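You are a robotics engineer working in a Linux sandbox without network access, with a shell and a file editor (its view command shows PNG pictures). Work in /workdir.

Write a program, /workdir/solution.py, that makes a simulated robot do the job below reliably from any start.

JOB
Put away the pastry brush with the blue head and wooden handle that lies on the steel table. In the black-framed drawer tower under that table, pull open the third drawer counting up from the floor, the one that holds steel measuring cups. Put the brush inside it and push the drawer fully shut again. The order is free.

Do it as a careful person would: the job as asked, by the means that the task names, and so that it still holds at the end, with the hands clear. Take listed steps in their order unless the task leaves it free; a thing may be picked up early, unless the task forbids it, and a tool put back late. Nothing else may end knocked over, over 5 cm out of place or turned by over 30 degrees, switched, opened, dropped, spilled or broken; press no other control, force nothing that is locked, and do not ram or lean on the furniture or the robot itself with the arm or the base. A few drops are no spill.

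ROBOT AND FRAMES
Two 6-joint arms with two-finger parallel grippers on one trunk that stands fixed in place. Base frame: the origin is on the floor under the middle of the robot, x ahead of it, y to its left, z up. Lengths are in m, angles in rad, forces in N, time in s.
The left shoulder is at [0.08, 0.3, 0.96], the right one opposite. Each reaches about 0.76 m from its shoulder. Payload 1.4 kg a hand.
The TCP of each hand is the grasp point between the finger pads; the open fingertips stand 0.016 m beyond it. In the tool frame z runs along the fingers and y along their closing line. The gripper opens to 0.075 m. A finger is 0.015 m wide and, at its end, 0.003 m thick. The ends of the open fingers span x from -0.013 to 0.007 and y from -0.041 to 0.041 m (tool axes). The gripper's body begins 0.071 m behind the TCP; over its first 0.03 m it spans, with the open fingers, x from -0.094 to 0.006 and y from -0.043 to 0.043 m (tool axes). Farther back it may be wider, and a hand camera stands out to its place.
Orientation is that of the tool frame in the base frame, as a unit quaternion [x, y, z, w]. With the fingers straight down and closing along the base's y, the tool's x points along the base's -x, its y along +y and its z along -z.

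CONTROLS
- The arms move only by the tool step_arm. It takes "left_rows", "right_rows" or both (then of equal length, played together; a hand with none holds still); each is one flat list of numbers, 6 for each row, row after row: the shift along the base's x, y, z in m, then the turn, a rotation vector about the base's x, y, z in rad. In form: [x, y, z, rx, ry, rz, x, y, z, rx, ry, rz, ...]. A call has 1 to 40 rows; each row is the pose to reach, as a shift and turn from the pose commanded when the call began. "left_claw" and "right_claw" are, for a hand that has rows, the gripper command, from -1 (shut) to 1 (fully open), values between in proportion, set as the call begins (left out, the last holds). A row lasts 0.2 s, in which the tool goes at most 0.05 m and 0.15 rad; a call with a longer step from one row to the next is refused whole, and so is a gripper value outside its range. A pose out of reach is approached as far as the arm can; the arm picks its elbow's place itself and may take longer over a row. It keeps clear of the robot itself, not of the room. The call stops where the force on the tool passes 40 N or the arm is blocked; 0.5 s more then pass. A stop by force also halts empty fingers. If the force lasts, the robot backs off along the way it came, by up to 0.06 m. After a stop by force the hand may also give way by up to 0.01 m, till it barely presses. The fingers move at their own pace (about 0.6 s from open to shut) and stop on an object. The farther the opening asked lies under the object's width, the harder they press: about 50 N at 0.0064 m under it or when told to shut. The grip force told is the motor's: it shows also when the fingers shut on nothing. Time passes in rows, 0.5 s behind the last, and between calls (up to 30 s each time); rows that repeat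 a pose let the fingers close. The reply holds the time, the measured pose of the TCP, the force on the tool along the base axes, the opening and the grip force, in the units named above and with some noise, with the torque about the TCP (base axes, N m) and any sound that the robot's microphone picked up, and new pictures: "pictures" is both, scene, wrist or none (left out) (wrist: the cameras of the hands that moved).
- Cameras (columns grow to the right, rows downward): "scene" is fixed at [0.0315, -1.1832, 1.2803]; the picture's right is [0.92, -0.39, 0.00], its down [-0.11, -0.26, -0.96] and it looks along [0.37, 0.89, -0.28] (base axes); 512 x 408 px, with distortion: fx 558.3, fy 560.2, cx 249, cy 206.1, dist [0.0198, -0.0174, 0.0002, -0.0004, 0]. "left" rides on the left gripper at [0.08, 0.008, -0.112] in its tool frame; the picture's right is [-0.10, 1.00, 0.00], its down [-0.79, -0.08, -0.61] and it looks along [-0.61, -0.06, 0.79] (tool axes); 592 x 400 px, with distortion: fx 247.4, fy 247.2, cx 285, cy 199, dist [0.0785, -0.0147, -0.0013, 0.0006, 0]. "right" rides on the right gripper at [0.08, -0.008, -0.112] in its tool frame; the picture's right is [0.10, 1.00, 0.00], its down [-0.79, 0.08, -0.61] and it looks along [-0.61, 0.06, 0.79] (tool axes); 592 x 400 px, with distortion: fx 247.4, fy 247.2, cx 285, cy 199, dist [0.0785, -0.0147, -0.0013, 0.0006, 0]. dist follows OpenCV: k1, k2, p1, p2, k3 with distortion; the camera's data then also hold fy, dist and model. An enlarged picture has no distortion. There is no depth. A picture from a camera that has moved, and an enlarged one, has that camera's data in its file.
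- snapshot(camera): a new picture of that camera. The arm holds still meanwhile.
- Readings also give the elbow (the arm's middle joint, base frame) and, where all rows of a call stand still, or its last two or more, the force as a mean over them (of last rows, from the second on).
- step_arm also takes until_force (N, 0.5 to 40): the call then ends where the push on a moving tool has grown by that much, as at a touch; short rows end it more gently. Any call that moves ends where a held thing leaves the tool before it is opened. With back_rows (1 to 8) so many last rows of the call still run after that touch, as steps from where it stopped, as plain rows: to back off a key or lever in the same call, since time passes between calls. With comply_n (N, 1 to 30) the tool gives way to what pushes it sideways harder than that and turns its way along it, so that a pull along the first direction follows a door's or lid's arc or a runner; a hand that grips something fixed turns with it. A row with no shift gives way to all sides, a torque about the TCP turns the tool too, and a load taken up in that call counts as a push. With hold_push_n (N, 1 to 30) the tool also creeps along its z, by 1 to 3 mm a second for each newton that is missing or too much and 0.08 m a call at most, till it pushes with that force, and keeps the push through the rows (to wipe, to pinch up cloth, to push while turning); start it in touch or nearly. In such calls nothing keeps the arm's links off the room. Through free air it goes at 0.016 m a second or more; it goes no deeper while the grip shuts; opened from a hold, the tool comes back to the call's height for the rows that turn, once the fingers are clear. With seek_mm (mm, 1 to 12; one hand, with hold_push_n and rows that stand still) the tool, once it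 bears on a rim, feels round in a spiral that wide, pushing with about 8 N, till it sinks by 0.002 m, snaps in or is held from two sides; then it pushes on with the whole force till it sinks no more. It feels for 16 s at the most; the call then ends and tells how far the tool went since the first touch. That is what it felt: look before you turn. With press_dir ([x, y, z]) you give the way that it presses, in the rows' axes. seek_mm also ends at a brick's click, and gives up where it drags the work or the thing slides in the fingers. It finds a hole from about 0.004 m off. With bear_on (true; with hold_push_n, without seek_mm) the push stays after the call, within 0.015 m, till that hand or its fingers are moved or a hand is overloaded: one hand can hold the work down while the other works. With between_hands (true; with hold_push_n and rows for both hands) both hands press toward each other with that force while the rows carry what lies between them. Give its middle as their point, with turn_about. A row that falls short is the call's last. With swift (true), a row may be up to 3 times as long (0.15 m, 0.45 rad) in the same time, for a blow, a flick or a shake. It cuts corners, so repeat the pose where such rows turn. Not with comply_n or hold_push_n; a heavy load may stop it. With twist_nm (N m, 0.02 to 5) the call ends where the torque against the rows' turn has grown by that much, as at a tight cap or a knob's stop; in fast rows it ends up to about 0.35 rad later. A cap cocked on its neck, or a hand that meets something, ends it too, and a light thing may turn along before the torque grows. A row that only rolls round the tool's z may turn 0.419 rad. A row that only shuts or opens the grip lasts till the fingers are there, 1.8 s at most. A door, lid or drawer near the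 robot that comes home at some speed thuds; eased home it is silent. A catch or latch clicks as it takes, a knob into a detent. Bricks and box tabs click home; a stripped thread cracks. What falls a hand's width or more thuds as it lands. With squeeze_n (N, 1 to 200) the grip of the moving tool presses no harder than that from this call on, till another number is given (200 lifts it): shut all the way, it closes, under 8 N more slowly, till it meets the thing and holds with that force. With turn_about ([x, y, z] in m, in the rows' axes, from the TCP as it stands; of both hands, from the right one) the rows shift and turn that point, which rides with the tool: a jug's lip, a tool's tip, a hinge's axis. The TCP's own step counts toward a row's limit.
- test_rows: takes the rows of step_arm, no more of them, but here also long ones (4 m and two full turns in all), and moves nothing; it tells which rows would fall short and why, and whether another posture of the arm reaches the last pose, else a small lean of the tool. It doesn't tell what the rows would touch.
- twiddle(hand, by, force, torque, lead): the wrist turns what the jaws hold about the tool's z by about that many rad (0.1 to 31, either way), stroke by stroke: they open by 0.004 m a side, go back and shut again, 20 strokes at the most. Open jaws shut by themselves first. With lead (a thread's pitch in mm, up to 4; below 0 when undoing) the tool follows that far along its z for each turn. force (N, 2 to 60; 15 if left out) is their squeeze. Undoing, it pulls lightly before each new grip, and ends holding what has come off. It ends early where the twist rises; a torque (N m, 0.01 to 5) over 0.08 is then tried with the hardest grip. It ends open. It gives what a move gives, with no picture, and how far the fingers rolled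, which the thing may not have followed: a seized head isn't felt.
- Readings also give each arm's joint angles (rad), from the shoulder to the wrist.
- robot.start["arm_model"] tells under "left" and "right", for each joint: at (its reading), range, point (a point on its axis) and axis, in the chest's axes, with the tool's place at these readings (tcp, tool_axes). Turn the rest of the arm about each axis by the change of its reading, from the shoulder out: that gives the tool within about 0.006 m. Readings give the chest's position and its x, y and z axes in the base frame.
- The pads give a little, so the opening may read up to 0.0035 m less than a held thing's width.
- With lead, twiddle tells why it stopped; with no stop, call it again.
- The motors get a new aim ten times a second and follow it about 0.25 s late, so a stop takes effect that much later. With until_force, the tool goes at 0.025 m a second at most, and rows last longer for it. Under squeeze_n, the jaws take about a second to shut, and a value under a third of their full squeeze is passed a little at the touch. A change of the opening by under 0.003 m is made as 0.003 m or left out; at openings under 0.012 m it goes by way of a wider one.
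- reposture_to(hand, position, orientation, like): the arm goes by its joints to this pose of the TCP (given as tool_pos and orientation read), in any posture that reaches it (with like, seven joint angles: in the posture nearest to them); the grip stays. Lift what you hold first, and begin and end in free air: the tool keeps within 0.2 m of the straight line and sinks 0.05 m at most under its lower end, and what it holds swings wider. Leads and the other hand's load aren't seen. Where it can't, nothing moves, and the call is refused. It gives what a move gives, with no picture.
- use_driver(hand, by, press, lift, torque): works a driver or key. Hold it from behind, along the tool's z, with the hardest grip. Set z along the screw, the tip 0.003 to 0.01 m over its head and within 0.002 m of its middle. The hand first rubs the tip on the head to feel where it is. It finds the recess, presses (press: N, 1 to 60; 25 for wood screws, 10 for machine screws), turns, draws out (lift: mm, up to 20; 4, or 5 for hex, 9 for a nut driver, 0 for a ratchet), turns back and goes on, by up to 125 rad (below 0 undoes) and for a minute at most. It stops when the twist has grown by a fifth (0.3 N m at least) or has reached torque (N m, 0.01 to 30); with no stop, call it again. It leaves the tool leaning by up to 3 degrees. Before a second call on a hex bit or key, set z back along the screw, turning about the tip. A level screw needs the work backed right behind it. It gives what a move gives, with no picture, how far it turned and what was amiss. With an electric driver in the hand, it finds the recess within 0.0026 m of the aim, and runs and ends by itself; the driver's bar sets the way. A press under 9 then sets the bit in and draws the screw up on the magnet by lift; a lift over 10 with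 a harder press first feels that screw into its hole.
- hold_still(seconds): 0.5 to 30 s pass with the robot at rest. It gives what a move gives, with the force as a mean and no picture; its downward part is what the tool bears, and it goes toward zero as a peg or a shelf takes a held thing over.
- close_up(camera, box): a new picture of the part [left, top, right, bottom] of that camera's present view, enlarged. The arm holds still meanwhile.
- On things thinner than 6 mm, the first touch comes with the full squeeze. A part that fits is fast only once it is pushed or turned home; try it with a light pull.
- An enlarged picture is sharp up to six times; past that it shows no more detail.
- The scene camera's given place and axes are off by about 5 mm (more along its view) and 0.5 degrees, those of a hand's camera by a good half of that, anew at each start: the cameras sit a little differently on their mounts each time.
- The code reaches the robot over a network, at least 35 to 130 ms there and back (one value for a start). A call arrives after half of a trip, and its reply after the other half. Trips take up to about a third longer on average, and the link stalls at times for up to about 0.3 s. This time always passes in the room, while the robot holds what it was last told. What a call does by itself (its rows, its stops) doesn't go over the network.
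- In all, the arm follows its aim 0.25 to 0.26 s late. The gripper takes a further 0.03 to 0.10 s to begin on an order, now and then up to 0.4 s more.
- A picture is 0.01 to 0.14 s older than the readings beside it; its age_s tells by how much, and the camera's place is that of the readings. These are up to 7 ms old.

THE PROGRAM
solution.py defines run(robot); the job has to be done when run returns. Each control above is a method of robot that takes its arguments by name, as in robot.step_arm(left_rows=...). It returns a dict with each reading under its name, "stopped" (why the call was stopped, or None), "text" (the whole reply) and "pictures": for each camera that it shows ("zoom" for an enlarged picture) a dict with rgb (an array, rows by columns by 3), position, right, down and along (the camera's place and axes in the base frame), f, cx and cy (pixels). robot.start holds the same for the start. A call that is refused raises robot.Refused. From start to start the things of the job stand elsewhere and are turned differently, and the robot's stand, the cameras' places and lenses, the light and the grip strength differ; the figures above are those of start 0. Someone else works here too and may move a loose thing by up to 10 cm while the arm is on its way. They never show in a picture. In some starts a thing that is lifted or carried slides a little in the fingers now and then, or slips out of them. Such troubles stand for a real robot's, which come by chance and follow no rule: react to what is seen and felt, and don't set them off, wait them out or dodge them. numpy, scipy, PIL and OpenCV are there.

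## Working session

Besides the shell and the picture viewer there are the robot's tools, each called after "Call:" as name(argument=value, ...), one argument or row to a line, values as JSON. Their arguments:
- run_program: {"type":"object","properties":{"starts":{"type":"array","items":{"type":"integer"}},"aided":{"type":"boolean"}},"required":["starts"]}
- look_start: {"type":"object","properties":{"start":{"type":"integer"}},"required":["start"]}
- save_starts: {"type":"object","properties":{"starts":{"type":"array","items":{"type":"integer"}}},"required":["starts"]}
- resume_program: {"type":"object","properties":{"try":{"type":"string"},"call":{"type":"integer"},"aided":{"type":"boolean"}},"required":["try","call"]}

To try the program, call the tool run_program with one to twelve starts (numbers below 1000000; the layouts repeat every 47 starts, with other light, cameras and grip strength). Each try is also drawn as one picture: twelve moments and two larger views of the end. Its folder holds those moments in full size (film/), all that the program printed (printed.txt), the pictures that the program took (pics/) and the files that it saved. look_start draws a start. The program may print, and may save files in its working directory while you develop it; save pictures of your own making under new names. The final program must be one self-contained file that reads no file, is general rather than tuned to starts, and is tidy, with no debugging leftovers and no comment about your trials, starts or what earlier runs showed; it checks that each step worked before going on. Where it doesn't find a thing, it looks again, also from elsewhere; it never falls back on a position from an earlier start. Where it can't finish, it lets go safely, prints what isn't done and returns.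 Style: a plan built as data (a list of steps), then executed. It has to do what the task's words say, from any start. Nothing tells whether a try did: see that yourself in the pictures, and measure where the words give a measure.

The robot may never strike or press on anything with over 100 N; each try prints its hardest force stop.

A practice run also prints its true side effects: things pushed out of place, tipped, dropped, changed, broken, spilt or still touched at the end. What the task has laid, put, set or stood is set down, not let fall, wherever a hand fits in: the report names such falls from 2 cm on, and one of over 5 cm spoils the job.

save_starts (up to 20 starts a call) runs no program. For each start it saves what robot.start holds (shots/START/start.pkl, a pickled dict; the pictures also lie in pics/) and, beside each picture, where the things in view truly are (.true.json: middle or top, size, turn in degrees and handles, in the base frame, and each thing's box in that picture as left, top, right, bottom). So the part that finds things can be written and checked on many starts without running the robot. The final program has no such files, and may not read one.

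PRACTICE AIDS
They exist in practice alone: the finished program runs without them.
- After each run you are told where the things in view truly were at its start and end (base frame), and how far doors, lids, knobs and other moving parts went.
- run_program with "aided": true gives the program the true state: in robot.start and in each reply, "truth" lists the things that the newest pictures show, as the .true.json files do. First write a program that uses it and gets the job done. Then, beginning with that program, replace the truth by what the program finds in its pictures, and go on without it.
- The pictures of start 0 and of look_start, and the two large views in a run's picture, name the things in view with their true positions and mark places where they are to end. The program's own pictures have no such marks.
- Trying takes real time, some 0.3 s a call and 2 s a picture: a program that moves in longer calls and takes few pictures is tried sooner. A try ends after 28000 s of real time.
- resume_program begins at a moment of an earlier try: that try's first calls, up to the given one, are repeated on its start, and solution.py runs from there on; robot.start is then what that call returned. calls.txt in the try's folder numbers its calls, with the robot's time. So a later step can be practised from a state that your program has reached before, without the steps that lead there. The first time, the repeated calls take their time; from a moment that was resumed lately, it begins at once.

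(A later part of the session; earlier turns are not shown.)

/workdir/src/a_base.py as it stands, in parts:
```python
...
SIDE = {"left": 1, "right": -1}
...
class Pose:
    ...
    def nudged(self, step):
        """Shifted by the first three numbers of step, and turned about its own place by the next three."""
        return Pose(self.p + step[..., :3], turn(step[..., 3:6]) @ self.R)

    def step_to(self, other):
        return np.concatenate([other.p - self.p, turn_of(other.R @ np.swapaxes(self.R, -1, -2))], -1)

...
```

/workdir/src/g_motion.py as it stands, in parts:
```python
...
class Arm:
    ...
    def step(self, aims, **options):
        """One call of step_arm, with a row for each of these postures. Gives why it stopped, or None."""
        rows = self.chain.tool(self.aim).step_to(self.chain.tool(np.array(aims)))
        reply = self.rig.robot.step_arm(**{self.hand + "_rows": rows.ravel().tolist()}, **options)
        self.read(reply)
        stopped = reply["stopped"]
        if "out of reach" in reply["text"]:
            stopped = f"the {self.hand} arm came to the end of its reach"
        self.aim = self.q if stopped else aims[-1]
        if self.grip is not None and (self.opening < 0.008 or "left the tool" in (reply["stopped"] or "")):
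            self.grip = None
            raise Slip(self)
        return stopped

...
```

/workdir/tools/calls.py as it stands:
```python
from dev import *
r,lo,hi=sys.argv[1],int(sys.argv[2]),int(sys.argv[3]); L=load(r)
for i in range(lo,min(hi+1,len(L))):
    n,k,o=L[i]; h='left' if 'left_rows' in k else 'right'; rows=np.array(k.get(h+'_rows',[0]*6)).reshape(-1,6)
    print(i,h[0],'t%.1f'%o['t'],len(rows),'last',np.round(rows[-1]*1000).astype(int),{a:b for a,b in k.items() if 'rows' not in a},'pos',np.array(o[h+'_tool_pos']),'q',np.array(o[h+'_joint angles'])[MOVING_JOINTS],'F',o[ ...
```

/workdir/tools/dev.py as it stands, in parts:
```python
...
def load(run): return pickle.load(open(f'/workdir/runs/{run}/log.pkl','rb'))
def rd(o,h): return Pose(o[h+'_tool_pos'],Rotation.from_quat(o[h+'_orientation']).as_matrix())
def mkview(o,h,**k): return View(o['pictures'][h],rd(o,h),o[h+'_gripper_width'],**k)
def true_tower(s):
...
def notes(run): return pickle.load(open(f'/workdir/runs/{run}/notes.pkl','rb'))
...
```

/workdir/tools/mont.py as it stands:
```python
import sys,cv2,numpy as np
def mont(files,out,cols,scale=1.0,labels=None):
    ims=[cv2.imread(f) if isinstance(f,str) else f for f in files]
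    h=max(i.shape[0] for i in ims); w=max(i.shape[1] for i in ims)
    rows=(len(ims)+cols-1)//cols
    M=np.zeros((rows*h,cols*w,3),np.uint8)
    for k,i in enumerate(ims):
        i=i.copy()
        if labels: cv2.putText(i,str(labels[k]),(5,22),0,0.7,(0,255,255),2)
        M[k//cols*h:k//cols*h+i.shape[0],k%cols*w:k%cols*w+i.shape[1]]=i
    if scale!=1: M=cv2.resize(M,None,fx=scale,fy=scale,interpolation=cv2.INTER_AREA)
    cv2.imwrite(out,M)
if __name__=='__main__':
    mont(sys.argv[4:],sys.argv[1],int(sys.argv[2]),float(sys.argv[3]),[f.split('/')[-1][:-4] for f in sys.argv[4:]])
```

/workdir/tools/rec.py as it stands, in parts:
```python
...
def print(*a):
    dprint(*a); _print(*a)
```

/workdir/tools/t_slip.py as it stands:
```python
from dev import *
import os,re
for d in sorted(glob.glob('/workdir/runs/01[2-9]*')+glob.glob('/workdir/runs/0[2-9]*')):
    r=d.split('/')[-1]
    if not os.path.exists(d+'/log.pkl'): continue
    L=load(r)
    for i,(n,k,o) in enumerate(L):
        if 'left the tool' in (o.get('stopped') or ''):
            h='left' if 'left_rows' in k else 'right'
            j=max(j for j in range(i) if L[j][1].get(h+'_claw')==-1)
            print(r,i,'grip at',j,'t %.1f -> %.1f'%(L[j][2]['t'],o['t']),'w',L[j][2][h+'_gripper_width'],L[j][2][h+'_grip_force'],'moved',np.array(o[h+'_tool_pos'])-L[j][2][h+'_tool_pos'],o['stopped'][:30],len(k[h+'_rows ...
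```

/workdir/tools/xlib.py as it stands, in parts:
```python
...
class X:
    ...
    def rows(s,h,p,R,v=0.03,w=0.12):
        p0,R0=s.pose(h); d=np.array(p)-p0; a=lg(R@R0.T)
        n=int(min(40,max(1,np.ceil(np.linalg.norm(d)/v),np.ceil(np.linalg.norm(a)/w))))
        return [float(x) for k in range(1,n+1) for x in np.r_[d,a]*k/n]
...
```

Call:
run_program(
  starts=[109,110,111,112,113,114,115,116,117,118,120,121],
  aided=true,
)

```text
start 109: the program ran to its end; ended at 263 s after 102 calls; force stops 0; side effects: none; picture: runs/026_start109/film.png
truly, at the start (base frame, m): third tower drawer middle [0.85, 0.036, 0.541], slid to 0.0 (shut 0.0, open 0.27); pastry brush middle [0.604, -0.163, 0.906], turned 75.0 degrees; small tray middle [0.774, 0.385, 0.912], turned -93.0 degrees; mug middle [0.834, 0.326, 0.948], turned -90.0 degrees
truly, at the end (base frame, m): third tower drawer middle [0.85, 0.036, 0.541], slid to -0.0 (shut 0.0, open 0.27); small tray middle [0.774, 0.385, 0.912], turned -93.0 degrees; mug middle [0.834, 0.326, 0.948], turned -90.0 degrees
truly, parts that move: third tower drawer slides from 0 (shut) to 270 (open) mm: 0 at the start, 0 to 267.1 on the way, -0 at the end; top tower drawer slides from 0 (shut) to 270 (open) mm: 0 at the start, 0 to 0 on the way, 0 at the end; fourth tower drawer slides from 0 (shut) to 270 (open) mm: 0 at the start, 0 to 0 on the way, 0 at the end; second tower drawer slides from 0 (shut) to 270 (open) mm: 0 at the start, 0 to 0 on the way, 0 at the end
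The brush slipped out of the fingers; looking for it again.
The brush is in the third drawer, and the drawer is shut.

start 110: the program ran to its end; ended at 247 s after 97 calls; force stops 0; side effects: none; picture: runs/026_start110/film.png
truly, at the start (base frame, m): third tower drawer middle [0.85, 0.036, 0.541], slid to 0.0 (shut 0.0, open 0.27); pastry brush middle [0.673, -0.189, 0.906], turned 164.0 degrees; small tray middle [0.68, 0.293, 0.912], turned -93.0 degrees; mug middle [0.74, 0.234, 0.948], turned -90.0 degrees
truly, at the end (base frame, m): third tower drawer middle [0.85, 0.036, 0.541], slid to -0.0 (shut 0.0, open 0.27); small tray middle [0.68, 0.293, 0.912], turned -93.0 degrees; mug middle [0.74, 0.234, 0.948], turned -90.0 degrees
truly, parts that move: third tower drawer slides from 0 (shut) to 270 (open) mm: 0 at the start, 0 to 263.3 on the way, -0 at the end; top tower drawer slides from 0 (shut) to 270 (open) mm: 0 at the start, 0 to 0 on the way, 0 at the end; fourth tower drawer slides from 0 (shut) to 270 (open) mm: 0 at the start, 0 to 0 on the way, 0 at the end; second tower drawer slides from 0 (shut) to 270 (open) mm: 0 at the start, 0 to 0 on the way, 0 at the end
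The brush is in the third drawer, and the drawer is shut.

start 111: the program ran to its end; ended at 233 s after 88 calls; force stops 1, the hardest at 40 N; side effects: none; picture: runs/026_start111/film.png
truly, at the start (base frame, m): third tower drawer middle [0.85, 0.036, 0.541], slid to 0.0 (shut 0.0, open 0.27); pastry brush middle [0.609, -0.191, 0.906], turned -9.0 degrees; small tray middle [0.68, 0.331, 0.912], turned -93.0 degrees; mug middle [0.74, 0.272, 0.948], turned -90.0 degrees
truly, at the end (base frame, m): third tower drawer middle [0.85, 0.036, 0.541], slid to -0.0 (shut 0.0, open 0.27); small tray middle [0.68, 0.331, 0.912], turned -93.0 degrees; mug middle [0.74, 0.272, 0.948], turned -90.0 degrees
truly, parts that move: third tower drawer slides from 0 (shut) to 270 (open) mm: 0 at the start, 0 to 266.8 on the way, -0 at the end; top tower drawer slides from 0 (shut) to 270 (open) mm: 0 at the start, 0 to 0 on the way, 0 at the end; fourth tower drawer slides from 0 (shut) to 270 (open) mm: 0 at the start, 0 to 0 on the way, 0 at the end; second tower drawer slides from 0 (shut) to 270 (open) mm: 0 at the start, 0 to 0 on the way, 0 at the end
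The brush is in the third drawer, and the drawer is shut.

start 112: the program ran to its end; ended at 224 s after 80 calls; force stops 0; side effects: none; picture: runs/026_start112/film.png
truly, at the start (base frame, m): third tower drawer middle [0.8, 0.086, 0.541], slid to 0.0 (shut 0.0, open 0.27); pastry brush middle [0.567, -0.106, 0.906], turned -174.0 degrees; small tray middle [0.63, 0.354, 0.912], turned -93.0 degrees; glass jar middle [0.65, -0.38, 0.58], turned -90.0 degrees
truly, at the end (base frame, m): third tower drawer middle [0.8, 0.086, 0.541], slid to -0.0 (shut 0.0, open 0.27); pastry brush middle [0.754, 0.068, 0.524], turned -177.0 degrees; small tray middle [0.63, 0.354, 0.912], turned -93.0 degrees; glass jar middle [0.65, -0.38, 0.58], turned -90.0 degrees
truly, parts that move: third tower drawer slides from 0 (shut) to 270 (open) mm: 0 at the start, 0 to 265.9 on the way, -0 at the end; fourth tower drawer slides from 0 (shut) to 270 (open) mm: 0 at the start, 0 to 0 on the way, 0 at the end; top tower drawer slides from 0 (shut) to 270 (open) mm: 0 at the start, 0 to 0 on the way, 0 at the end; second tower drawer slides from 0 (shut) to 270 (open) mm: 0 at the start, 0 to 0 on the way, 0 at the end
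The brush is in the third drawer, and the drawer is shut.

start 113: the program ran to its end; ended at 244 s after 90 calls; force stops 0; side effects: none; picture: runs/026_start113/film.png
truly, at the start (base frame, m): third tower drawer middle [0.85, 0.086, 0.541], slid to 0.0 (shut 0.0, open 0.27); pastry brush middle [0.626, 0.018, 0.906], turned 173.0 degrees; glass jar middle [0.7, -0.38, 0.58], turned -90.0 degrees
truly, at the end (base frame, m): third tower drawer middle [0.85, 0.086, 0.541], slid to -0.0 (shut 0.0, open 0.27); glass jar middle [0.7, -0.38, 0.58], turned -90.0 degrees
truly, parts that move: third tower drawer slides from 0 (shut) to 270 (open) mm: 0 at the start, 0 to 266.5 on the way, -0 at the end; top tower drawer slides from 0 (shut) to 270 (open) mm: 0 at the start, 0 to 0 on the way, 0 at the end; fourth tower drawer slides from 0 (shut) to 270 (open) mm: 0 at the start, 0 to 0 on the way, 0 at the end; second tower drawer slides from 0 (shut) to 270 (open) mm: 0 at the start, 0 to 0 on the way, 0 at the end
The brush is in the third drawer, and the drawer is shut.

start 114: the program ran to its end; ended at 257 s after 104 calls; force stops 2, the hardest at 40 N; side effects: none; picture: runs/026_start114/film.png
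truly, at the start (base frame, m): third tower drawer middle [0.9, 0.086, 0.541], slid to 0.0 (shut 0.0, open 0.27); pastry brush middle [0.659, -0.025, 0.906], turned 40.0 degrees; small tray middle [0.769, 0.435, 0.912], turned -93.0 degrees; mug middle [0.829, 0.376, 0.948], turned -90.0 degrees
truly, at the end (base frame, m): third tower drawer middle [0.9, 0.086, 0.541], slid to -0.0 (shut 0.0, open 0.27); small tray middle [0.769, 0.435, 0.912], turned -93.0 degrees; mug middle [0.829, 0.376, 0.948], turned -90.0 degrees
truly, parts that move: third tower drawer slides from 0 (shut) to 270 (open) mm: 0 at the start, 0 to 270 on the way, -0 at the end; fourth tower drawer slides from 0 (shut) to 270 (open) mm: 0 at the start, 0 to 0 on the way, 0 at the end; top tower drawer slides from 0 (shut) to 270 (open) mm: 0 at the start, 0 to 0 on the way, 0 at the end; second tower drawer slides from 0 (shut) to 270 (open) mm: 0 at the start, 0 to 0 on the way, 0 at the end
The brush is in the third drawer, and the drawer is shut.

start 115: the program ran to its end; ended at 270 s after 108 calls; force stops 0; side effects: none; picture: runs/026_start115/film.png
truly, at the start (base frame, m): third tower drawer middle [0.85, 0.036, 0.541], slid to 0.0 (shut 0.0, open 0.27); pastry brush middle [0.618, -0.113, 0.906], turned 119.0 degrees; small tray middle [0.68, 0.352, 0.912], turned -93.0 degrees; mug middle [0.74, 0.293, 0.948], turned -90.0 degrees
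truly, at the end (base frame, m): third tower drawer middle [0.85, 0.036, 0.541], slid to -0.0 (shut 0.0, open 0.27); small tray middle [0.68, 0.352, 0.912], turned -93.0 degrees; mug middle [0.74, 0.293, 0.948], turned -90.0 degrees
truly, parts that move: third tower drawer slides from 0 (shut) to 270 (open) mm: 0 at the start, 0 to 265.8 on the way, -0 at the end; top tower drawer slides from 0 (shut) to 270 (open) mm: 0 at the start, 0 to 0 on the way, 0 at the end; fourth tower drawer slides from 0 (shut) to 270 (open) mm: 0 at the start, 0 to 0 on the way, 0 at the end; second tower drawer slides from 0 (shut) to 270 (open) mm: 0 at the start, 0 to 0 on the way, 0 at the end
The brush is in the third drawer, and the drawer is shut.

start 116: the program ran to its end; ended at 261 s after 106 calls; force stops 0; side effects: none; picture: runs/026_start116/film.png
truly, at the start (base frame, m): third tower drawer middle [0.85, 0.086, 0.541], slid to 0.0 (shut 0.0, open 0.27); pastry brush middle [0.694, -0.118, 0.906], turned -27.0 degrees; small tray middle [0.68, 0.357, 0.912], turned -93.0 degrees; mug middle [0.74, 0.298, 0.948], turned -90.0 degrees; glass jar middle [0.7, -0.38, 0.58], turned -90.0 degrees
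truly, at the end (base frame, m): third tower drawer middle [0.85, 0.086, 0.541], slid to -0.0 (shut 0.0, open 0.27); small tray middle [0.68, 0.357, 0.912], turned -93.0 degrees; mug middle [0.74, 0.298, 0.948], turned -90.0 degrees; glass jar middle [0.7, -0.38, 0.58], turned -90.0 degrees
truly, parts that move: third tower drawer slides from 0 (shut) to 270 (open) mm: 0 at the start, 0 to 264.1 on the way, -0 at the end; top tower drawer slides from 0 (shut) to 270 (open) mm: 0 at the start, 0 to 0 on the way, 0 at the end; fourth tower drawer slides from 0 (shut) to 270 (open) mm: 0 at the start, 0 to 0 on the way, 0 at the end; second tower drawer slides from 0 (shut) to 270 (open) mm: 0 at the start, 0 to 0 on the way, 0 at the end
The brush is in the third drawer, and the drawer is shut.

start 117: the program ran to its end; ended at 276 s after 100 calls; force stops 0; side effects: none; picture: runs/026_start117/film.png
truly, at the start (base frame, m): third tower drawer middle [0.8, 0.086, 0.541], slid to 0.0 (shut 0.0, open 0.27); pastry brush middle [0.619, -0.036, 0.906], turned 40.0 degrees; small tray middle [0.693, 0.435, 0.912], turned -93.0 degrees; mug middle [0.753, 0.376, 0.948], turned -90.0 degrees; glass jar middle [0.65, -0.38, 0.58], turned -90.0 degrees
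truly, at the end (base frame, m): third tower drawer middle [0.8, 0.086, 0.541], slid to -0.0 (shut 0.0, open 0.27); small tray middle [0.693, 0.435, 0.912], turned -93.0 degrees; mug middle [0.753, 0.376, 0.948], turned -90.0 degrees; glass jar middle [0.65, -0.38, 0.58], turned -90.0 degrees
truly, parts that move: third tower drawer slides from 0 (shut) to 270 (open) mm: 0 at the start, 0 to 264.4 on the way, -0 at the end; top tower drawer slides from 0 (shut) to 270 (open) mm: 0 at the start, 0 to 0 on the way, 0 at the end; fourth tower drawer slides from 0 (shut) to 270 (open) mm: 0 at the start, 0 to 0 on the way, 0 at the end; second tower drawer slides from 0 (shut) to 270 (open) mm: 0 at the start, 0 to 0 on the way, 0 at the end
The brush slipped out of the fingers; looking for it again.
The brush is in the third drawer, and the drawer is shut.

start 118: the program ran to its end; ended at 418 s after 153 calls; force stops 0; side effects: none; picture: runs/026_start118/film.png
truly, at the start (base frame, m): third tower drawer middle [0.8, 0.036, 0.541], slid to 0.0 (shut 0.0, open 0.27); pastry brush middle [0.571, -0.082, 0.906], turned 32.0 degrees; small tray middle [0.758, 0.385, 0.912], turned -93.0 degrees; glass jar middle [0.65, -0.43, 0.58], turned -90.0 degrees; mug middle [0.818, 0.326, 0.948], turned -90.0 degrees
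truly, at the end (base frame, m): third tower drawer middle [0.767, 0.036, 0.541], slid to 0.0328 (shut 0.0, open 0.27); pastry brush middle [0.736, 0.02, 0.524], turned 4.0 degrees; small tray middle [0.758, 0.385, 0.912], turned -93.0 degrees; glass jar middle [0.65, -0.43, 0.58], turned -90.0 degrees; mug middle [0.818, 0.326, 0.948], turned -90.0 degrees
truly, parts that move: third tower drawer slides from 0 (shut) to 270 (open) mm: 0 at the start, 0 to 265 on the way, 32.8 at the end; fourth tower drawer slides from 0 (shut) to 270 (open) mm: 0 at the start, 0 to 0 on the way, 0 at the end; top tower drawer slides from 0 (shut) to 270 (open) mm: 0 at the start, 0 to 0 on the way, 0 at the end; second tower drawer slides from 0 (shut) to 270 (open) mm: 0 at the start, 0 to 0 on the way, 0 at the end
Could not push the drawer shut: the drawer still stands out by 0.071 m.
Could not push the drawer shut: the drawer still stands out by 0.061 m.
Could not push the drawer shut: the drawer still stands out by 0.063 m.
Could not push the drawer shut: the drawer still stands out by 0.062 m.
Could not push the drawer shut: the drawer still stands out by 0.060 m.
Could not push the drawer shut: the drawer still stands out by 0.034 m.
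Could not push the drawer shut: the drawer still stands out by 0.062 m.
Could not push the drawer shut: the drawer still stands out by 0.060 m.
Could not push the drawer shut: the drawer still stands out by 0.062 m.
Not done: the drawer is not shut.

start 120: the program ran to its end; ended at 284 s after 120 calls; force stops 0; side effects: none; picture: runs/026_start120/film.png
truly, at the start (base frame, m): third tower drawer middle [0.85, -0.064, 0.541], slid to 0.0 (shut 0.0, open 0.27); pastry brush middle [0.65, -0.181, 0.906], turned -51.0 degrees; small tray middle [0.68, 0.211, 0.912], turned -93.0 degrees; mug middle [0.74, 0.152, 0.948], turned -90.0 degrees
truly, at the end (base frame, m): third tower drawer middle [0.85, -0.064, 0.541], slid to -0.0 (shut 0.0, open 0.27); small tray middle [0.68, 0.211, 0.912], turned -93.0 degrees; mug middle [0.74, 0.152, 0.948], turned -90.0 degrees
truly, parts that move: third tower drawer slides from 0 (shut) to 270 (open) mm: 0 at the start, 0 to 266.8 on the way, -0 at the end; fourth tower drawer slides from 0 (shut) to 270 (open) mm: 0 at the start, 0 to 0 on the way, 0 at the end; top tower drawer slides from 0 (shut) to 270 (open) mm: 0 at the start, 0 to 0 on the way, 0 at the end; second tower drawer slides from 0 (shut) to 270 (open) mm: 0 at the start, 0 to 0 on the way, 0 at the end
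The brush slipped out of the fingers; looking for it again.
The brush slipped out of the fingers; looking for it again.
The brush is in the third drawer, and the drawer is shut.

start 121: the program ran to its end; ended at 291 s after 116 calls; force stops 0; side effects: none; picture: runs/026_start121/film.png
truly, at the start (base frame, m): third tower drawer middle [0.8, -0.014, 0.541], slid to 0.0 (shut 0.0, open 0.27); pastry brush middle [0.667, -0.079, 0.906], turned 120.0 degrees; small tray middle [0.683, 0.335, 0.912], turned -93.0 degrees; mug middle [0.743, 0.276, 0.948], turned -90.0 degrees; glass jar middle [0.65, -0.48, 0.58], turned -90.0 degrees
truly, at the end (base frame, m): third tower drawer middle [0.8, -0.014, 0.541], slid to -0.0 (shut 0.0, open 0.27); pastry brush middle [0.758, -0.031, 0.524], turned -179.0 degrees; small tray middle [0.683, 0.335, 0.912], turned -93.0 degrees; mug middle [0.743, 0.276, 0.948], turned -90.0 degrees; glass jar middle [0.65, -0.48, 0.58], turned -90.0 degrees
truly, parts that move: third tower drawer slides from 0 (shut) to 270 (open) mm: 0 at the start, 0 to 265.3 on the way, -0 at the end; fourth tower drawer slides from 0 (shut) to 270 (open) mm: 0 at the start, 0 to 0 on the way, 0 at the end; top tower drawer slides from 0 (shut) to 270 (open) mm: 0 at the start, 0 to 0 on the way, 0 at the end; second tower drawer slides from 0 (shut) to 270 (open) mm: 0 at the start, 0 to 0 on the way, 0 at the end
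The brush is in the third drawer, and the drawer is shut.
```

```bash
cd /workdir; sed -n '/== lay/,$p' runs/026_start118/dbg.txt | cut -c1-180 | head -40; cd tools; python t_slip.py | tail -5; python - <<'E'
from dev import *
for r in ('026_start111','026_start114'):
    for i,(n,k,o) in enumerate(load(r)):
        if o.get('stopped'): print(r,i,o['stopped'][:150])
E
grep -h -A4 "== push" ../runs/026_start11[14]/dbg.txt | cut -c1-200
```

```text
== lay the brush in the drawer 49
place 0.0127 [ 0.1394 -0.0151  0.528 ] [ 2.9372  6.4732 -0.4608] [-0.2192 -0.009   1.    ]
  sight right 1 76 0.84 0.2574 [ 6.0175  0.5275 -7.5679 -0.6087  0.0861  0.0501]
  grip False 81 78 0.0 0.002 0.0165 ('true', array([-0.1356, -0.013 ,  0.644 ]), 3, 7)
  down [-2.3146 -1.9778 -0.6682 -0.1006  0.2945 -0.0604] [-3.6054 -2.8933  3.9   ] 0.0165
    ('true', array([-0.1116, -0.0111,  0.535 ]), 4, 6)
== see that the brush lies inside 59
  sight left 1 95 0.99 0.2624 [ 1.0986 -4.1786 -6.2422  0.047  -0.7448  0.4258]
  inside 0.518 [ 0.1634 -0.0236  0.503 ] 2.5827805305044076 ('true', array([-0.1127, -0.012 ,  0.524 ]), 4, 0)
== push the drawer shut 63
stroke left [0.    0.115 0.59 ] 0 0.0 [20. 70.] 0.034
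  feel 2 3 [95.0008  0.591   8.6724 -0.5594 -0.4208  0.416 ] [-1.0002 -0.2993 -1.9   ]  [0.0404]
  sight left 16 147 0.76 0.0709 [-1.8455 -7.7815 -0.1278  0.2622  0.1221  0.575 ]
Could not push the drawer shut: the drawer still stands out by 0.071 m.
== push the drawer shut 73
stroke left [0.    0.115 0.565] 1 13.5 [25. 25.] 0.04
  feel 2 3 [99.2421  3.2136  6.0775 -0.603  -1.3861  0.237 ] [ 0.5998  0.1009 -3.4   ]  [0.0332]
  sight left 1 56 0.79 0.0612 [ 2.1767 -4.8009  1.6157  0.1053  0.2596  0.9681]
Could not push the drawer shut: the drawer still stands out by 0.061 m.
== push the drawer shut 83
stroke left [0.    0.115 0.565] 1 13.5 [25. 25.] 0.04
  feel 2 3 [99.5087  1.5211  9.985  -0.6672 -1.6181  0.0871] [-0.7    -0.0024 -2.8   ]  [0.0332]
  sight left 1 56 0.79 0.0634 [ 1.5816 -3.0828  1.4613 -0.0262  0.2292  0.7504]
Could not push the drawer shut: the drawer still stands out by 0.063 m.
== push the drawer shut 93
stroke left [0.    0.115 0.565] 1 13.5 [25. 25.] 0.04
  feel 2 3 [96.7426  1.5024  4.6548 -0.5864 -1.3501  0.2205] [-0.105   1.0995 -3.1   ]  [0.0331]
  sight left 1 57 0.8 0.0617 [ 1.6884 -2.7755  0.9331  0.0028  0.207   0.9258]
Could not push the drawer shut: the drawer still stands out by 0.062 m.
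== push the drawer shut 103
stroke left [0.    0.115 0.565] 1 13.5 [25. 25.] 0.04
  feel 2 3 [94.2337  2.4933  0.3221 -0.2599 -0.2651  0.1307] [-0.8046  0.7954 -0.4   ]  [0.0331]
  sight left 1 57 0.81 0.0603 [ 1.5759 -0.9865  0.0254  0.1599 -0.0912  0.6082]
Could not push the drawer shut: the drawer still stands out by 0.060 m.
== push the drawer shut 113
stroke left [0.    0.115 0.565] 1 13.5 [25. 25.] 0.04
  feel 2 3 [97.4219  1.8918  4.2833 -0.4916 -1.1043  0.1814] [-0.2118  1.7987 -3.8   ]  [0.0331]
  sight left 2 68 0.92 0.0338 [-0.5919 -6.4884 -2.5702  0.4437 -0.5624  1.7437]
Could not push the drawer shut: the drawer still stands out by 0.034 m.
== push the drawer shut 123
023_start107 85 grip at 83 t 214.6 -> 223.7 w 0.0164 52.8 moved [-0.108  0.057  0.11 ] stopped in row 7 (right hand): 25 []
026_start109 48 grip at 47 t 131.7 -> 135.0 w 0.0158 52.1 moved [-0.024 -0.004  0.051] stopped in row 12 (right hand) 14 []
026_start117 43 grip at 42 t 130.3 -> 133.1 w 0.0163 60.8 moved [-0.015 -0.006  0.038] stopped in row 10 (right hand) 14 []
026_start120 50 grip at 48 t 125.7 -> 131.9 w 0.0164 58.1 moved [-0.055  0.006  0.014] stopped in row 14 (right hand) 14 []
026_start120 68 grip at 67 t 159.8 -> 162.6 w 0.0164 58.1 moved [-0.    -0.001  0.038] stopped in row 9 (right hand): 13 []
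026_start111 83 stopped in row 11 (left hand): the force on the tool passed its limit at 40 N (the readings are from after the stop); the commanded pose is now the me
026_start114 24 stopped in row 5 (left hand): the force on the tool passed its limit at 40 N (the readings are from after the stop); the commanded pose is now the mea
026_start114 99 stopped in row 7 (left hand): the force on the tool passed its limit at 40 N (the readings are from after the stop); the commanded pose is now the mea
== push the drawer shut 67
stroke left [0.    0.115 0.59 ] 1 0.0 [25. 50.] 0.032
  feel 13 3 [40.5536  0.7564  9.5151  0.2826  0.1351  0.4153] [-4.8001  0.0964  3.4   ] stopped in row 11 (left hand): the force on the tool passed its limit  [-0.0]
  sight left 1 79 0.88 0.0015 [-2.3095 -5.2201  4.4587  0.7298 -0.8175  1.2597]
== take the hands away 88
--
== push the drawer shut 86
stroke left [0.    0.115 0.59 ] 1 4.5 [30. 40.] 0.028
  feel 10 2 [41.3365  1.8957  9.2753  0.6193 -1.031   1.0194] [-1.9978  0.2213  0.5   ] stopped in row 7 (left hand): the force on the tool passed its limit a [-0.0]
  sight left 1 83 0.91 0.0018 [-4.2351 -6.4309 -1.6784  0.6078 -0.7238  1.4278]
== take the hands away 104
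```

View /workdir/runs/026_start118/film.png

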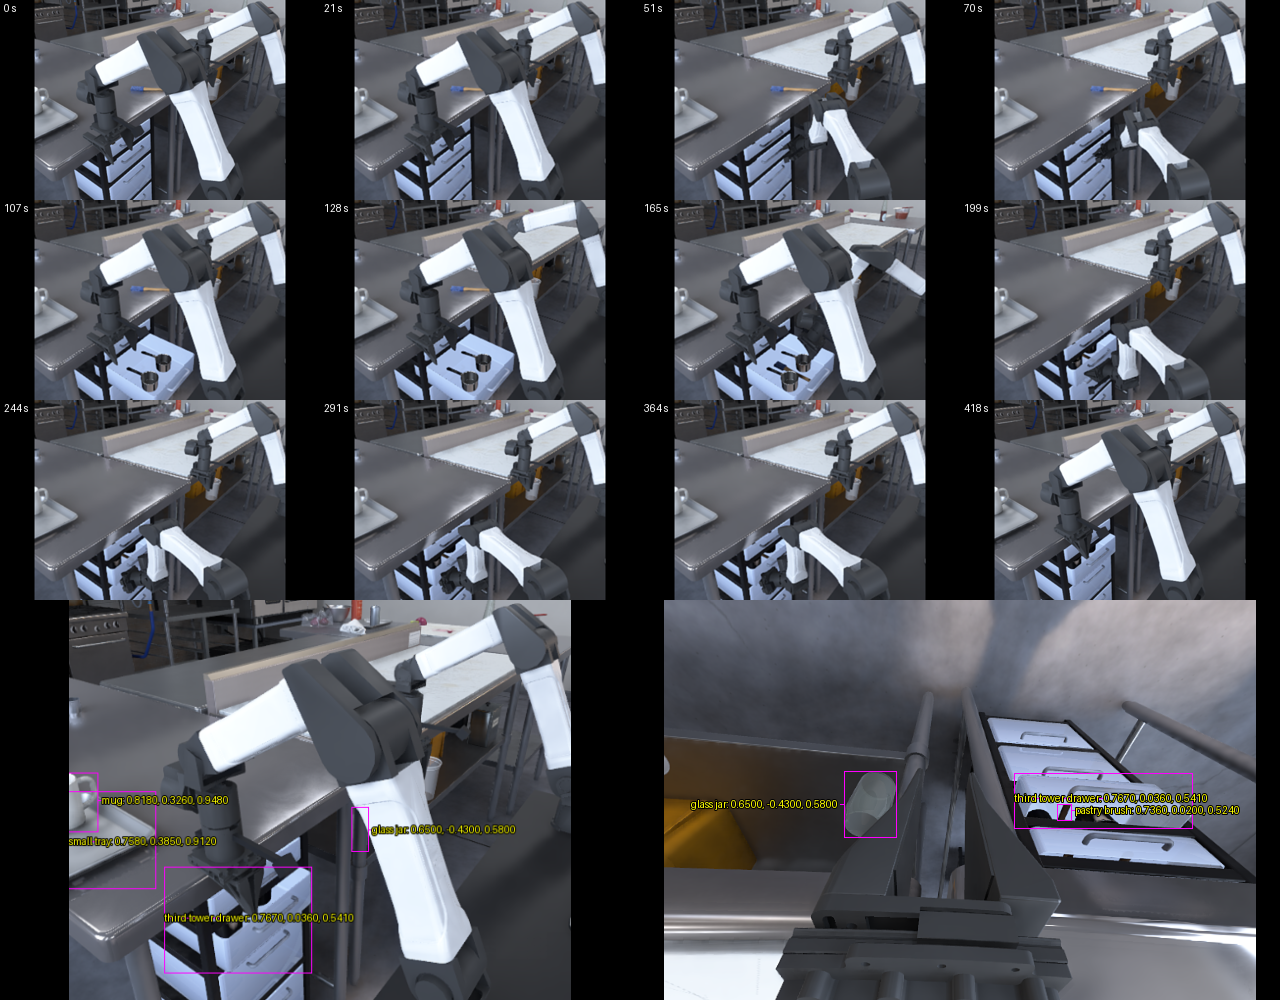

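```bash
cd /workdir/tools; python calls.py 026_start118 63 80 | cut -c1-230; python - <<'E'
from dev import *
L=load('026_start118')
for i in (66,67,68): print(L[i][2]['text'].split('chest axes')[1][50:400]); print(np.round(np.array(L[i][1]['left_rows']).reshape(-1,6)*1000).astype(int)[[0,1,2,-2,-1]])
print([ (n['i'],np.degrees(n['off'])) for n in notes('026_start118') if n['hand']=='left'][-3:])
print(L[0][2]['arm_model']['left']['range'])
E
```

```text
63 l t179.4 3 last [0 0 0 0 0 0] {'left_claw': -0.9466666666666667} pos [0.337 0.088 0.755] q [ 0.672  0.471  2.281 -0.042  1.653  0.147] F [0.5, 0.9, 1.4] w 0.0022 0.0  
64 l t182.8 14 last [ -27   56 -113  583  -83 -937] {} pos [0.308 0.145 0.642] q [ 0.82   0.922  2.353 -0.386  1.854 -0.763] F [-0.5, 0.9, 2.8] w 0.0022 0.1  
65 l t188.9 28 last [ 256    2  -41   -6 -787   15] {} pos [0.558 0.146 0.597] q [ 0.529  1.62   1.546 -1.105  2.08  -1.311] F [-3.0, 0.4, 3.7] w 0.0022 0.1  
66 l t192.7 16 last [-16   1  -6   1 -75   2] {} pos [0.549 0.148 0.595] q [ 0.541  1.689  1.539 -1.267  2.103 -1.342] F [0.0, 1.0, 2.0] w 0.0022 0.0  
67 l t195.5 11 last [ -6  -2  -4   3  19 -16] {} pos [0.542 0.147 0.591] q [ 0.548  1.696  1.555 -1.281  2.1   -1.342] F [-0.2, 0.9, 1.3] w 0.0022 0.0  
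68 l t199.2 16 last [  5  -4  11 -15 -21   1] {} pos [0.541 0.144 0.593] q [ 0.557  1.693  1.562 -1.288  2.105 -1.342] F [-1.0, -0.3, -1.9] w 0.0022 0.1  
69 l t200.4 3 last [0 0 0 0 0 0] {'left_claw': -0.9466666666666667} pos [0.541 0.144 0.593] q [ 0.557  1.693  1.562 -1.288  2.105 -1.342] F [-0.4, 0.8, -0.5] w 0.0022 0.1  
70 l t202.8 9 last [-50  -4  12  -2  -4   1] {} pos [0.492 0.143 0.605] q [ 0.635  1.632  1.78  -1.419  2.178 -1.311] F [0.6, 0.4, -4.2] w 0.0022 0.0  
71 l t204.8 7 last [-17   4  24  -7 214   2] {} pos [0.475 0.144 0.632] q [ 0.635  1.358  2.007 -1.145  2.115 -1.173] F [-0.4, -2.1, -3.0] w 0.0022 0.1  
72 l t205.6 1 last [0 0 0 0 0 0] {'pictures': 'wrist'} pos [0.475 0.144 0.632] q [ 0.635  1.358  2.007 -1.145  2.115 -1.173] F [0.8, -0.1, -3.9] w 0.0022 0.0  
73 l t208.5 3 last [0 0 0 0 0 0] {'left_claw': -0.9466666666666667} pos [0.476 0.144 0.632] q [ 0.635  1.358  2.007 -1.145  2.115 -1.173] F [0.0, 0.2, -3.4] w 0.0022 0.1  
74 l t215.7 33 last [  -15   -13   -34  2745   427 -1418] {} pos [0.465 0.129 0.604] q [ 0.607  1.569  1.995 -1.401  2.367  1.946] F [-1.1, -1.0, 4.2] w 0.0022 0.1  
75 l t219.3 15 last [102  12 -27  16  26 -21] {} pos [0.566 0.139 0.581] q [ 0.431  1.66   1.578 -1.148  2.21   1.82 ] F [-4.3, -0.6, 4.8] w 0.0022 0.2  
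76 l t222.0 11 last [-13  -2  -4   4   9   0] {} pos [0.553 0.14  0.574] q [ 0.442  1.665  1.613 -1.164  2.218  1.82 ] F [-1.0, 1.9, 3.1] w 0.0022 0.0  
77 l t225.8 16 last [ -5  -2   6 -10 -21   0] {} pos [0.544 0.14  0.575] q [ 0.452  1.665  1.648 -1.206  2.224  1.826] F [-1.1, 0.0, 0.9] w 0.0022 0.2  
78 l t229.8 17 last [-1 -2  4  1  2  0] {} pos [0.54  0.139 0.574] q [ 0.457  1.66   1.66  -1.204  2.227  1.833] F [0.6, 0.1, -3.4] w 0.0022 0.0  
79 l t230.9 3 last [0 0 0 0 0 0] {'left_claw': -0.9466666666666667} pos [0.541 0.139 0.574] q [ 0.457  1.66   1.66  -1.204  2.227  1.833] F [-0.4, 0.1, -2.8] w 0.0022 0.0  
80 l t233.5 10 last [-48 -11  15  -2   4   6] {} pos [0.494 0.131 0.589] q [ 0.546  1.585  1.871 -1.283  2.304  1.901] F [1.4, 1.7, -3.8] w 0.0022 0.0  
0]]
[[ -1   0  -1   1   2  -1]
 [ -4   0  -2   4   7  -2]
 [ -6   0  -3   6  12  -3]
 [-16   1  -6   1 -75   2]
 [-16   1  -6   1 -75   2]]
0]]
[[ -1   0  -1   1   2  -1]
 [ -4   0  -2   2   7  -3]
 [ -6   0  -3   4  12  -5]
 [ -6  -2  -4   3  19 -16]
 [ -6  -2  -4   3  19 -16]]
0]]
[[ -1   0   0   1   1  -1]
 [ -4   0  -1   2   2  -2]
 [ -7   0  -2   4   4  -4]
 [  5  -4  11 -15 -21   1]
 [  5  -4  11 -15 -21   1]]
[(132, array([ 0.337, -0.341,  0.681,  0.626,  1.085,  1.754])), (142, array([ 0.352, -0.369,  0.752,  0.624,  1.07 ,  1.714])), (152, array([ 0.377, -0.501,  0.812,  0.686,  1.015,  1.719]))]
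[[-2.58309, 3.01942], [-1.53589, 2.05949], [0.0, 0.0], [0.03491, 3.05433], [-1.53589, 1.53589], [0.03491, 3.10669], [-2.05949, 2.05949]]
```

```bash
cd /workdir/tools; cat > t_cmd.py <<'E'
from dev import *
import re
L=load(sys.argv[1]); h=sys.argv[2]; c=rd(L[0][2],h)
for i,(n,k,o) in enumerate(L):
    if h+'_rows' in k and i<int(sys.argv[3]):
        c=c.nudged(np.array(k[h+'_rows'][-6:]))
        m=rd(o,h); extra=o['text'].split('chest axes')[1].split('\n',1)[1:] 
        print(i,len(k[h+'_rows'])//6,np.round(m.step_to(c)*np.repeat([1000,57.3],3),1),extra and extra[0][:200])
        if o['stopped'] or 'out of reach' in o['text']: c=m
E
python t_cmd.py 026_start118 left 70
```

```text
1 3 [ 0.   0.2  0.  -0.  -0.   0.1] []
2 20 [-0.6 -0.5 -2.4  0.5 -0.  -0.1] []
3 1 [-0.6 -0.4 -2.3  0.5 -0.  -0.1] []
4 28 [ 3.2 -3.4  6.8 -1.2 -0.6  0.6] []
5 1 [ 3.2 -3.4  6.8 -1.3 -0.6  0.6] []
6 20 [ 2.2  2.3  0.9 -0.3  0.   0.1] []
13 3 [ 1.5  2.1 -0.  -0.2 -0.1 -0.1] []
14 26 [ 0.1  3.2 -3.5  0.5  0.1  0.5] []
15 1 [-0.   3.2 -3.6  0.5  0.1  0.5] []
16 7 [-2.1  3.9 -8.2  0.6  0.7  0.2] []
17 4 [-3.   3.3 -7.5  0.6  0.6  0.7] []
18 6 [-1.7  5.  -6.5  0.3  0.5  0.6] []
19 5 [-0.3  3.2 -5.   0.6  0.4  0. ] []
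20 5 [ 0.   4.4 -5.6  0.5  0.4  0.4] []
21 6 [-1.7  3.8 -6.1  0.2  0.7  0.1] []
22 5 [-2.1  4.3 -6.8  0.5  0.6 -0.2] []
23 6 [-0.5  4.  -7.1  0.7  0.9 -0.3] []
24 5 [ 0.   2.6 -7.   0.3  0.7 -0.4] []
25 5 [ 0.1  2.6 -7.8 -0.3  0.9 -0.4] []
26 3 [-2.4  3.7 -9.   0.3  1.3 -0.4] []
27 24 [-13.6  -2.1   1.   -0.2   3.   -0.1] []
28 3 [-13.5  -3.3   1.7  -0.3   2.9  -0.1] []
29 7 [13.4 -0.5  3.9 -0.2 -0.5  0.2] []
30 3 [14.  -1.2  3.8 -0.5 -0.4  0.2] []
31 21 [16.1  3.   3.7 -0.9 -0.3  0.4] []
32 1 [16.1  2.9  3.7 -0.9 -0.3  0.4] []
33 14 [15.9  4.3  4.  -0.5 -0.6 -0.2] []
60 3 [13.4  3.5  1.3 -0.4 -0.  -0.4] []
61 12 [ 9.6  4.9 -4.3  0.3  0.5 -0.1] []
62 1 [ 9.9  4.9 -4.   0.3  0.5 -0.1] []
63 3 [10.   5.  -4.   0.4  0.4 -0. ] []
64 14 [12.1  4.3 -4.1  0.7  0.1 -0.3] []
65 28 [18.1  5.7 -0.2 -0.3 -0.9  0.1] []
66 16 [10.9  4.2 -4.4  0.4 -0.2  0.2] []
67 11 [11.7  3.3 -4.6  0.4  0.6  0. ] []
68 16 [18.1  1.6  4.9 -0.4 -0.4  0.1] []
69 3 [18.   1.6  4.8 -0.4 -0.4  0.1] []
```

```bash
cd /workdir/tools; cat > t_cmd2.py <<'E'
from dev import *
import os
for d in sorted(glob.glob('/workdir/runs/02[236]*')):
    r=d.split('/')[-1]; L=load(r); s=r+' '
    for h in SIDE:
        c=rd(L[0][2],h); E=[]; prev=None
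        for i,(n,k,o) in enumerate(L):
            if h+'_rows' in k:
                c=c.nudged(np.array(k[h+'_rows'][-6:])); m=rd(o,h); e=m.step_to(c)*np.repeat([1000,57.3],3)
                if o['stopped'] or 'out of reach' in o['text']: c=m; E.append((i,None,k,o))
                else: E.append((i,e,k,o))
        for j in range(1,len(E)-4):
            i,e,k,o=E[j]
            if k.get(h+'_claw',-1)>-1 and E[j-1][3][h+'_grip_force']>20 and 0.005<E[j-1][3][h+'_gripper_width']<0.012 and e is not None:
                aft=np.mean([x[1][:3] for x in E[j+2:j+8] if x[1] is not None],0)
                s+=f'{h[0]}{i} before {np.round(E[j-1][1][:3]) if E[j-1][1] is not None else None} opened {np.round(e[:3])} after {np.round(aft)} | '
    print(s)
E
python t_cmd2.py; python - <<'E'
from dev import *
L=load('026_start118'); print(L[28][1]); print(L[28][2]['text'][-300:]); print([k for k in L[28][2].keys()])
print(np.round(np.array(L[29][1]['left_rows']).reshape(-1,6)*1000)); print([L[i][2]['left_tool_pos'] for i in (27,28,29,30)])
E
```

```text
022_start103 l29 before [-9.  3.  0.] opened [-2. -4.  4.] after [ 1. -0.  4.] | 
022_start61 l27 before [-11.   1.   1.] opened [-2. -1.  2.] after [ 1. -1.  1.] | 
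022_start62 l30 before [-8.  0. -0.] opened [-7. -1.  0.] after [ 2. -1.  4.] | 
022_start63 l31 before [-10.  -0.   1.] opened [-9. -2.  2.] after [ 1. -0.  2.] | 
022_start64 l26 before [-8. -0.  0.] opened [-3. -4.  3.] after [ 2. -1.  4.] | 
022_start65 l26 before [-8.  3.  7.] opened [ 2. -5.  6.] after [ 3. -1.  4.] | 
022_start70 l28 before [-8. -0.  6.] opened [-6. -1.  7.] after [ 2. -1.  1.] | 
022_start71 l27 before [-8. -1.  5.] opened [-7. -2.  6.] after [ 2. -1.  3.] | 
022_start76 
022_start83 r26 before [-12.  -2.   1.] opened [-2.  3.  3.] after [1. 1. 4.] | 
022_start97 r25 before [-15.  -5.  -1.] opened [-4.  1.  1.] after [1. 1. 3.] | 
022_start99 l26 before [-12.   1.   1.] opened [-3. -3.  3.] after [ 1. -0.  2.] | 
023_start100 r26 before [-14.   1.   0.] opened [-5.  3.  4.] after [1. 1. 4.] | 
023_start101 l27 before [-7.  2.  8.] opened [ 2. -4.  7.] after [ 1. -1.  2.] | 
023_start102 l26 before [-17.   1.  -4.] opened [-7. -1. -1.] after [ 2. -1.  4.] | 
023_start104 l26 before [-12.  -1.  -1.] opened [-3. -1.  2.] after [ 2. -1.  3.] | 
023_start105 l27 before [-12.   1.   2.] opened [-2. -6.  3.] after [ 1. -1.  1.] | 
023_start106 l27 before [-7. -4.  1.] opened [ 1. -5.  2.] after [ 1. -1. -0.] | 
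023_start107 l27 before [-9.  4. -1.] opened [-2. -3.  2.] after [ 3. -0.  5.] | 
023_start108 l26 before [-12.   3.   1.] opened [-2. -3.  2.] after [ 1. -1.  1.] | 
023_start130 r29 before [-12.  -4.   2.] opened [-2.  3.  3.] after [1. 1. 5.] | 
023_start83 r26 before [-13.  -2.   0.] opened [-3.  4.  3.] after [0. 1. 4.] | 
023_start95 l27 before [-8.  3.  1.] opened [-0. -3.  4.] after [ 2. -1.  4.] | 
023_start96 r28 before [-10.  -1.   3.] opened [-2.  3.  4.] after [-0.  1.  2.] | 
026_start109 l27 before [-7.  1. -0.] opened [-6. -0.  1.] after [ 1. -0.  4.] | 
026_start110 l30 before [-11.   2.  -1.] opened [-10.  -0.   1.] after [ 1. -2.  3.] | 
026_start111 l31 before [-4. -4.  4.] opened [-0. -5.  6.] after [ 2. -1.  4.] | 
026_start112 l26 before [-12.   1.   1.] opened [-2. -2.  3.] after [ 2. -1.  3.] | 
026_start113 l26 before [-10.   1.   0.] opened [-1. -4.  4.] after [ 3. -1.  3.] | 
026_start114 l27 before [-7.  5.  1.] opened [-8.  5.  2.] after [ 4. -1.  8.] | 
026_start115 l28 before [-10.  -2.  -0.] opened [-10.  -3.   0.] after [ 1. -1.  3.] | 
026_start116 l26 before [-12.   2.  -1.] opened [-3. -3.  3.] after [ 2. -1.  4.] | 
026_start117 l26 before [-11.  -2.   2.] opened [-11.  -3.   2.] after [ 2. -0.  3.] | 
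026_start118 
026_start120 r28 before [-9. -1. -0.] opened [-0.  4.  3.] after [2. 1. 7.] | 
026_start121 r28 before [-13.   2.   0.] opened [-4.  4.  3.] after [0. 1. 2.] | 
{'left_rows': [0.0, 0.0, 0.0, 0.0, 0.0, 0.0, 0.0, 0.0, 0.0, 0.0, 0.0, 0.0, 0.0, 0.0, 0.0, 0.0, 0.0, 0.0], 'left_claw': -0.1466666666666666}
0.075
right_grip_force: 0.1
right_joint angles: [0.003, 0.468, 0.0, 1.625, 1.054, 1.581, -0.003]
right_elbow: [0.199, -0.3001, 1.1958]
left joints allow a turn about the tool's z of: [1.396, -2.793]
chest position: [-0.0001, -0.0, 0.96]
chest axes: [[1.0, 0.0, 0.0], [0.0, 1.0, 0.0], [0.0, 0.0, 1.0]]
['stopped', 'text', 't', 'left_tool_pos', 'left_orientation', 'left_ft_force', 'left_mean force', 'left_moment', 'left_gripper_width', 'left_grip_force', 'left_joint angles', 'left_elbow', 'left hand out of reach, approached as far as the arm can', 'right_tool_pos', 'right_orientation', 'right_ft_force', 'right_mean force', 'right_moment', 'right_gripper_width', 'right_grip_force', 'right_joint angles', 'right_elbow', "left joints allow a turn about the tool's z of", 'chest position', 'chest axes', 'truth', 'pictures']
[[ -1.  -1.   4.  -3.  -2.  -0.]
 [ -4.  -0.  12.   1.  -4.   2.]
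 [ -8.  -0.  21.   1.  -4.   2.]
 [-11.  -0.  29.   1.  -5.   2.]
 [-13.  -0.  34.   1.  -5.   2.]
 [-14.  -0.  36.   1.  -5.   2.]
 [-14.  -0.  36.   1.  -5.   2.]]
[[0.3298, 0.0254, 0.5987], [0.3297, 0.0266, 0.598], [0.3022, 0.0269, 0.6299], [0.3016, 0.0276, 0.63]]
```

```bash
cd /workdir/tools; cat > t_cmd3.py <<'E'
from dev import *
import os,re
for d in sorted(glob.glob('/workdir/runs/01[2-9]*')+glob.glob('/workdir/runs/0[2-9]*')):
    r=d.split('/')[-1]
    if not os.path.exists(d+'/log.pkl'): continue
    L=load(r)
    for h in SIDE:
        idx=[i for i,(n,k,o) in enumerate(L) if h+'_rows' in k]; c=rd(L[0][2],h); shown=0
        for a,i in enumerate(idx):
            n,k,o=L[i]; rows=np.array(k[h+'_rows']).reshape(-1,6); c0=c; c=c.nudged(rows[-1]); m=rd(o,h)
            if o['stopped']: c=m
            if 'out of reach' in o['text'] and shown<3:
                shown+=1
                line=[l for l in o['text'].split('\n') if 'out of reach' in l][0]
                # residuals over the next calls under: kept last row / measured
                res=[]
                for hyp in (c,m):
                    x=hyp; e=[]
                    for j in idx[a+1:a+5]:
                        x=x.nudged(np.array(L[j][1][h+'_rows'][-6:])); e.append(rd(L[j][2],h).step_to(x)[:3]*1000)
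                    res.append(np.round(np.median(e,0)) if e else None)
                print(r,i,h[0],len(rows),'dt %.1f'%(o['t']-L[i-1][2]['t']),line[10:150],'| miss',np.round(m.step_to(c)[:3]*1000),'kept',res[0],'measured',res[1])
E
python t_cmd3.py
```

```text
013_start52 52 r 40 dt 19.3  out of reach, approached as far as the arm can: row 34 (row 34: the arm would meet the robot's body; short by 0.023 m and 0.052 rad) | miss [ 105.  -40. -103.] kept [ 366.  105. -369.] measured [ 261.  145. -266.]
013_start52 53 r 32 dt 0.8  out of reach, approached as far as the arm can: row 1 (row 1: joint 4 at its end (1 is at the shoulder); short by 0.033 m and 0.105 rad) | miss [ 366.  105. -369.] kept [ 366.  105. -369.] measured [0. 0. 0.]
013_start80 14 l 35 dt 6.2 out of reach, approached as far as the arm can: row 12 (row 12: the arm would meet the robot's body; short by 0.013 m and 0.052 rad) | miss [ 347. -215. -192.] kept [ 337. -215. -210.] measured [-10.   1. -17.]
013_start80 17 l 40 dt 1.9 out of reach, approached as far as the arm can: row 3 (row 3: the arm would meet the robot's body; short by 0.013 m and 0.07 rad) | miss [ 326. -211. -228.] kept [ 327. -214. -227.] measured [ 1. -3.  2.]
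013_start80 21 l 40 dt 2.8 out of reach, approached as far as the arm can: row 7 (row 7: the arm would meet the robot's body; short by 0.018 m and 0.087 rad) | miss [ 353. -251. -246.] kept [ 355. -253. -248.] measured [ 2. -3. -2.]
020_start53 37 r 14 dt 2.9  out of reach, approached as far as the arm can: row 11 (row 11: joint 4 at its end (1 is at the shoulder); short by 0.007 m and 0.052 rad) | miss [  9.  -9. -16.] kept [ 10.  -9. -14.] measured [ 0. -0.  2.]
020_start53 46 r 8 dt 1.8  out of reach, approached as far as the arm can: row 6 (row 6: joint 4 at its end (1 is at the shoulder); short by 0.005 m and 0.017 rad) | miss [  7. -11.  -3.] kept [  8. -10.  -4.] measured [ 1.  0. -1.]
020_start53 69 r 13 dt 1.3  out of reach, approached as far as the arm can: row 1 (row 1: the arm can't take that pose from this posture; short by 0.007 m and 0.035 ra | miss [-161. -130. -116.] kept [-162. -131. -116.] measured [-1. -1. -0.]
022_start76 27 l 3 dt 1.5 out of reach, approached as far as the arm can: row 1 (row 1: the arm can't take that pose from this posture; short by 0.0 m and 0.052 rad) | miss [-12.  -4.   2.] kept [-1.  0.  3.] measured [12.  5.  2.]
026_start118 28 l 3 dt 1.4 out of reach, approached as far as the arm can: row 1 (row 1: the arm can't take that pose from this posture; short by 0.0 m and 0.052 rad) | miss [-13.  -3.   2.] kept [ 2. -2.  5.] measured [15.  1.  4.]
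```

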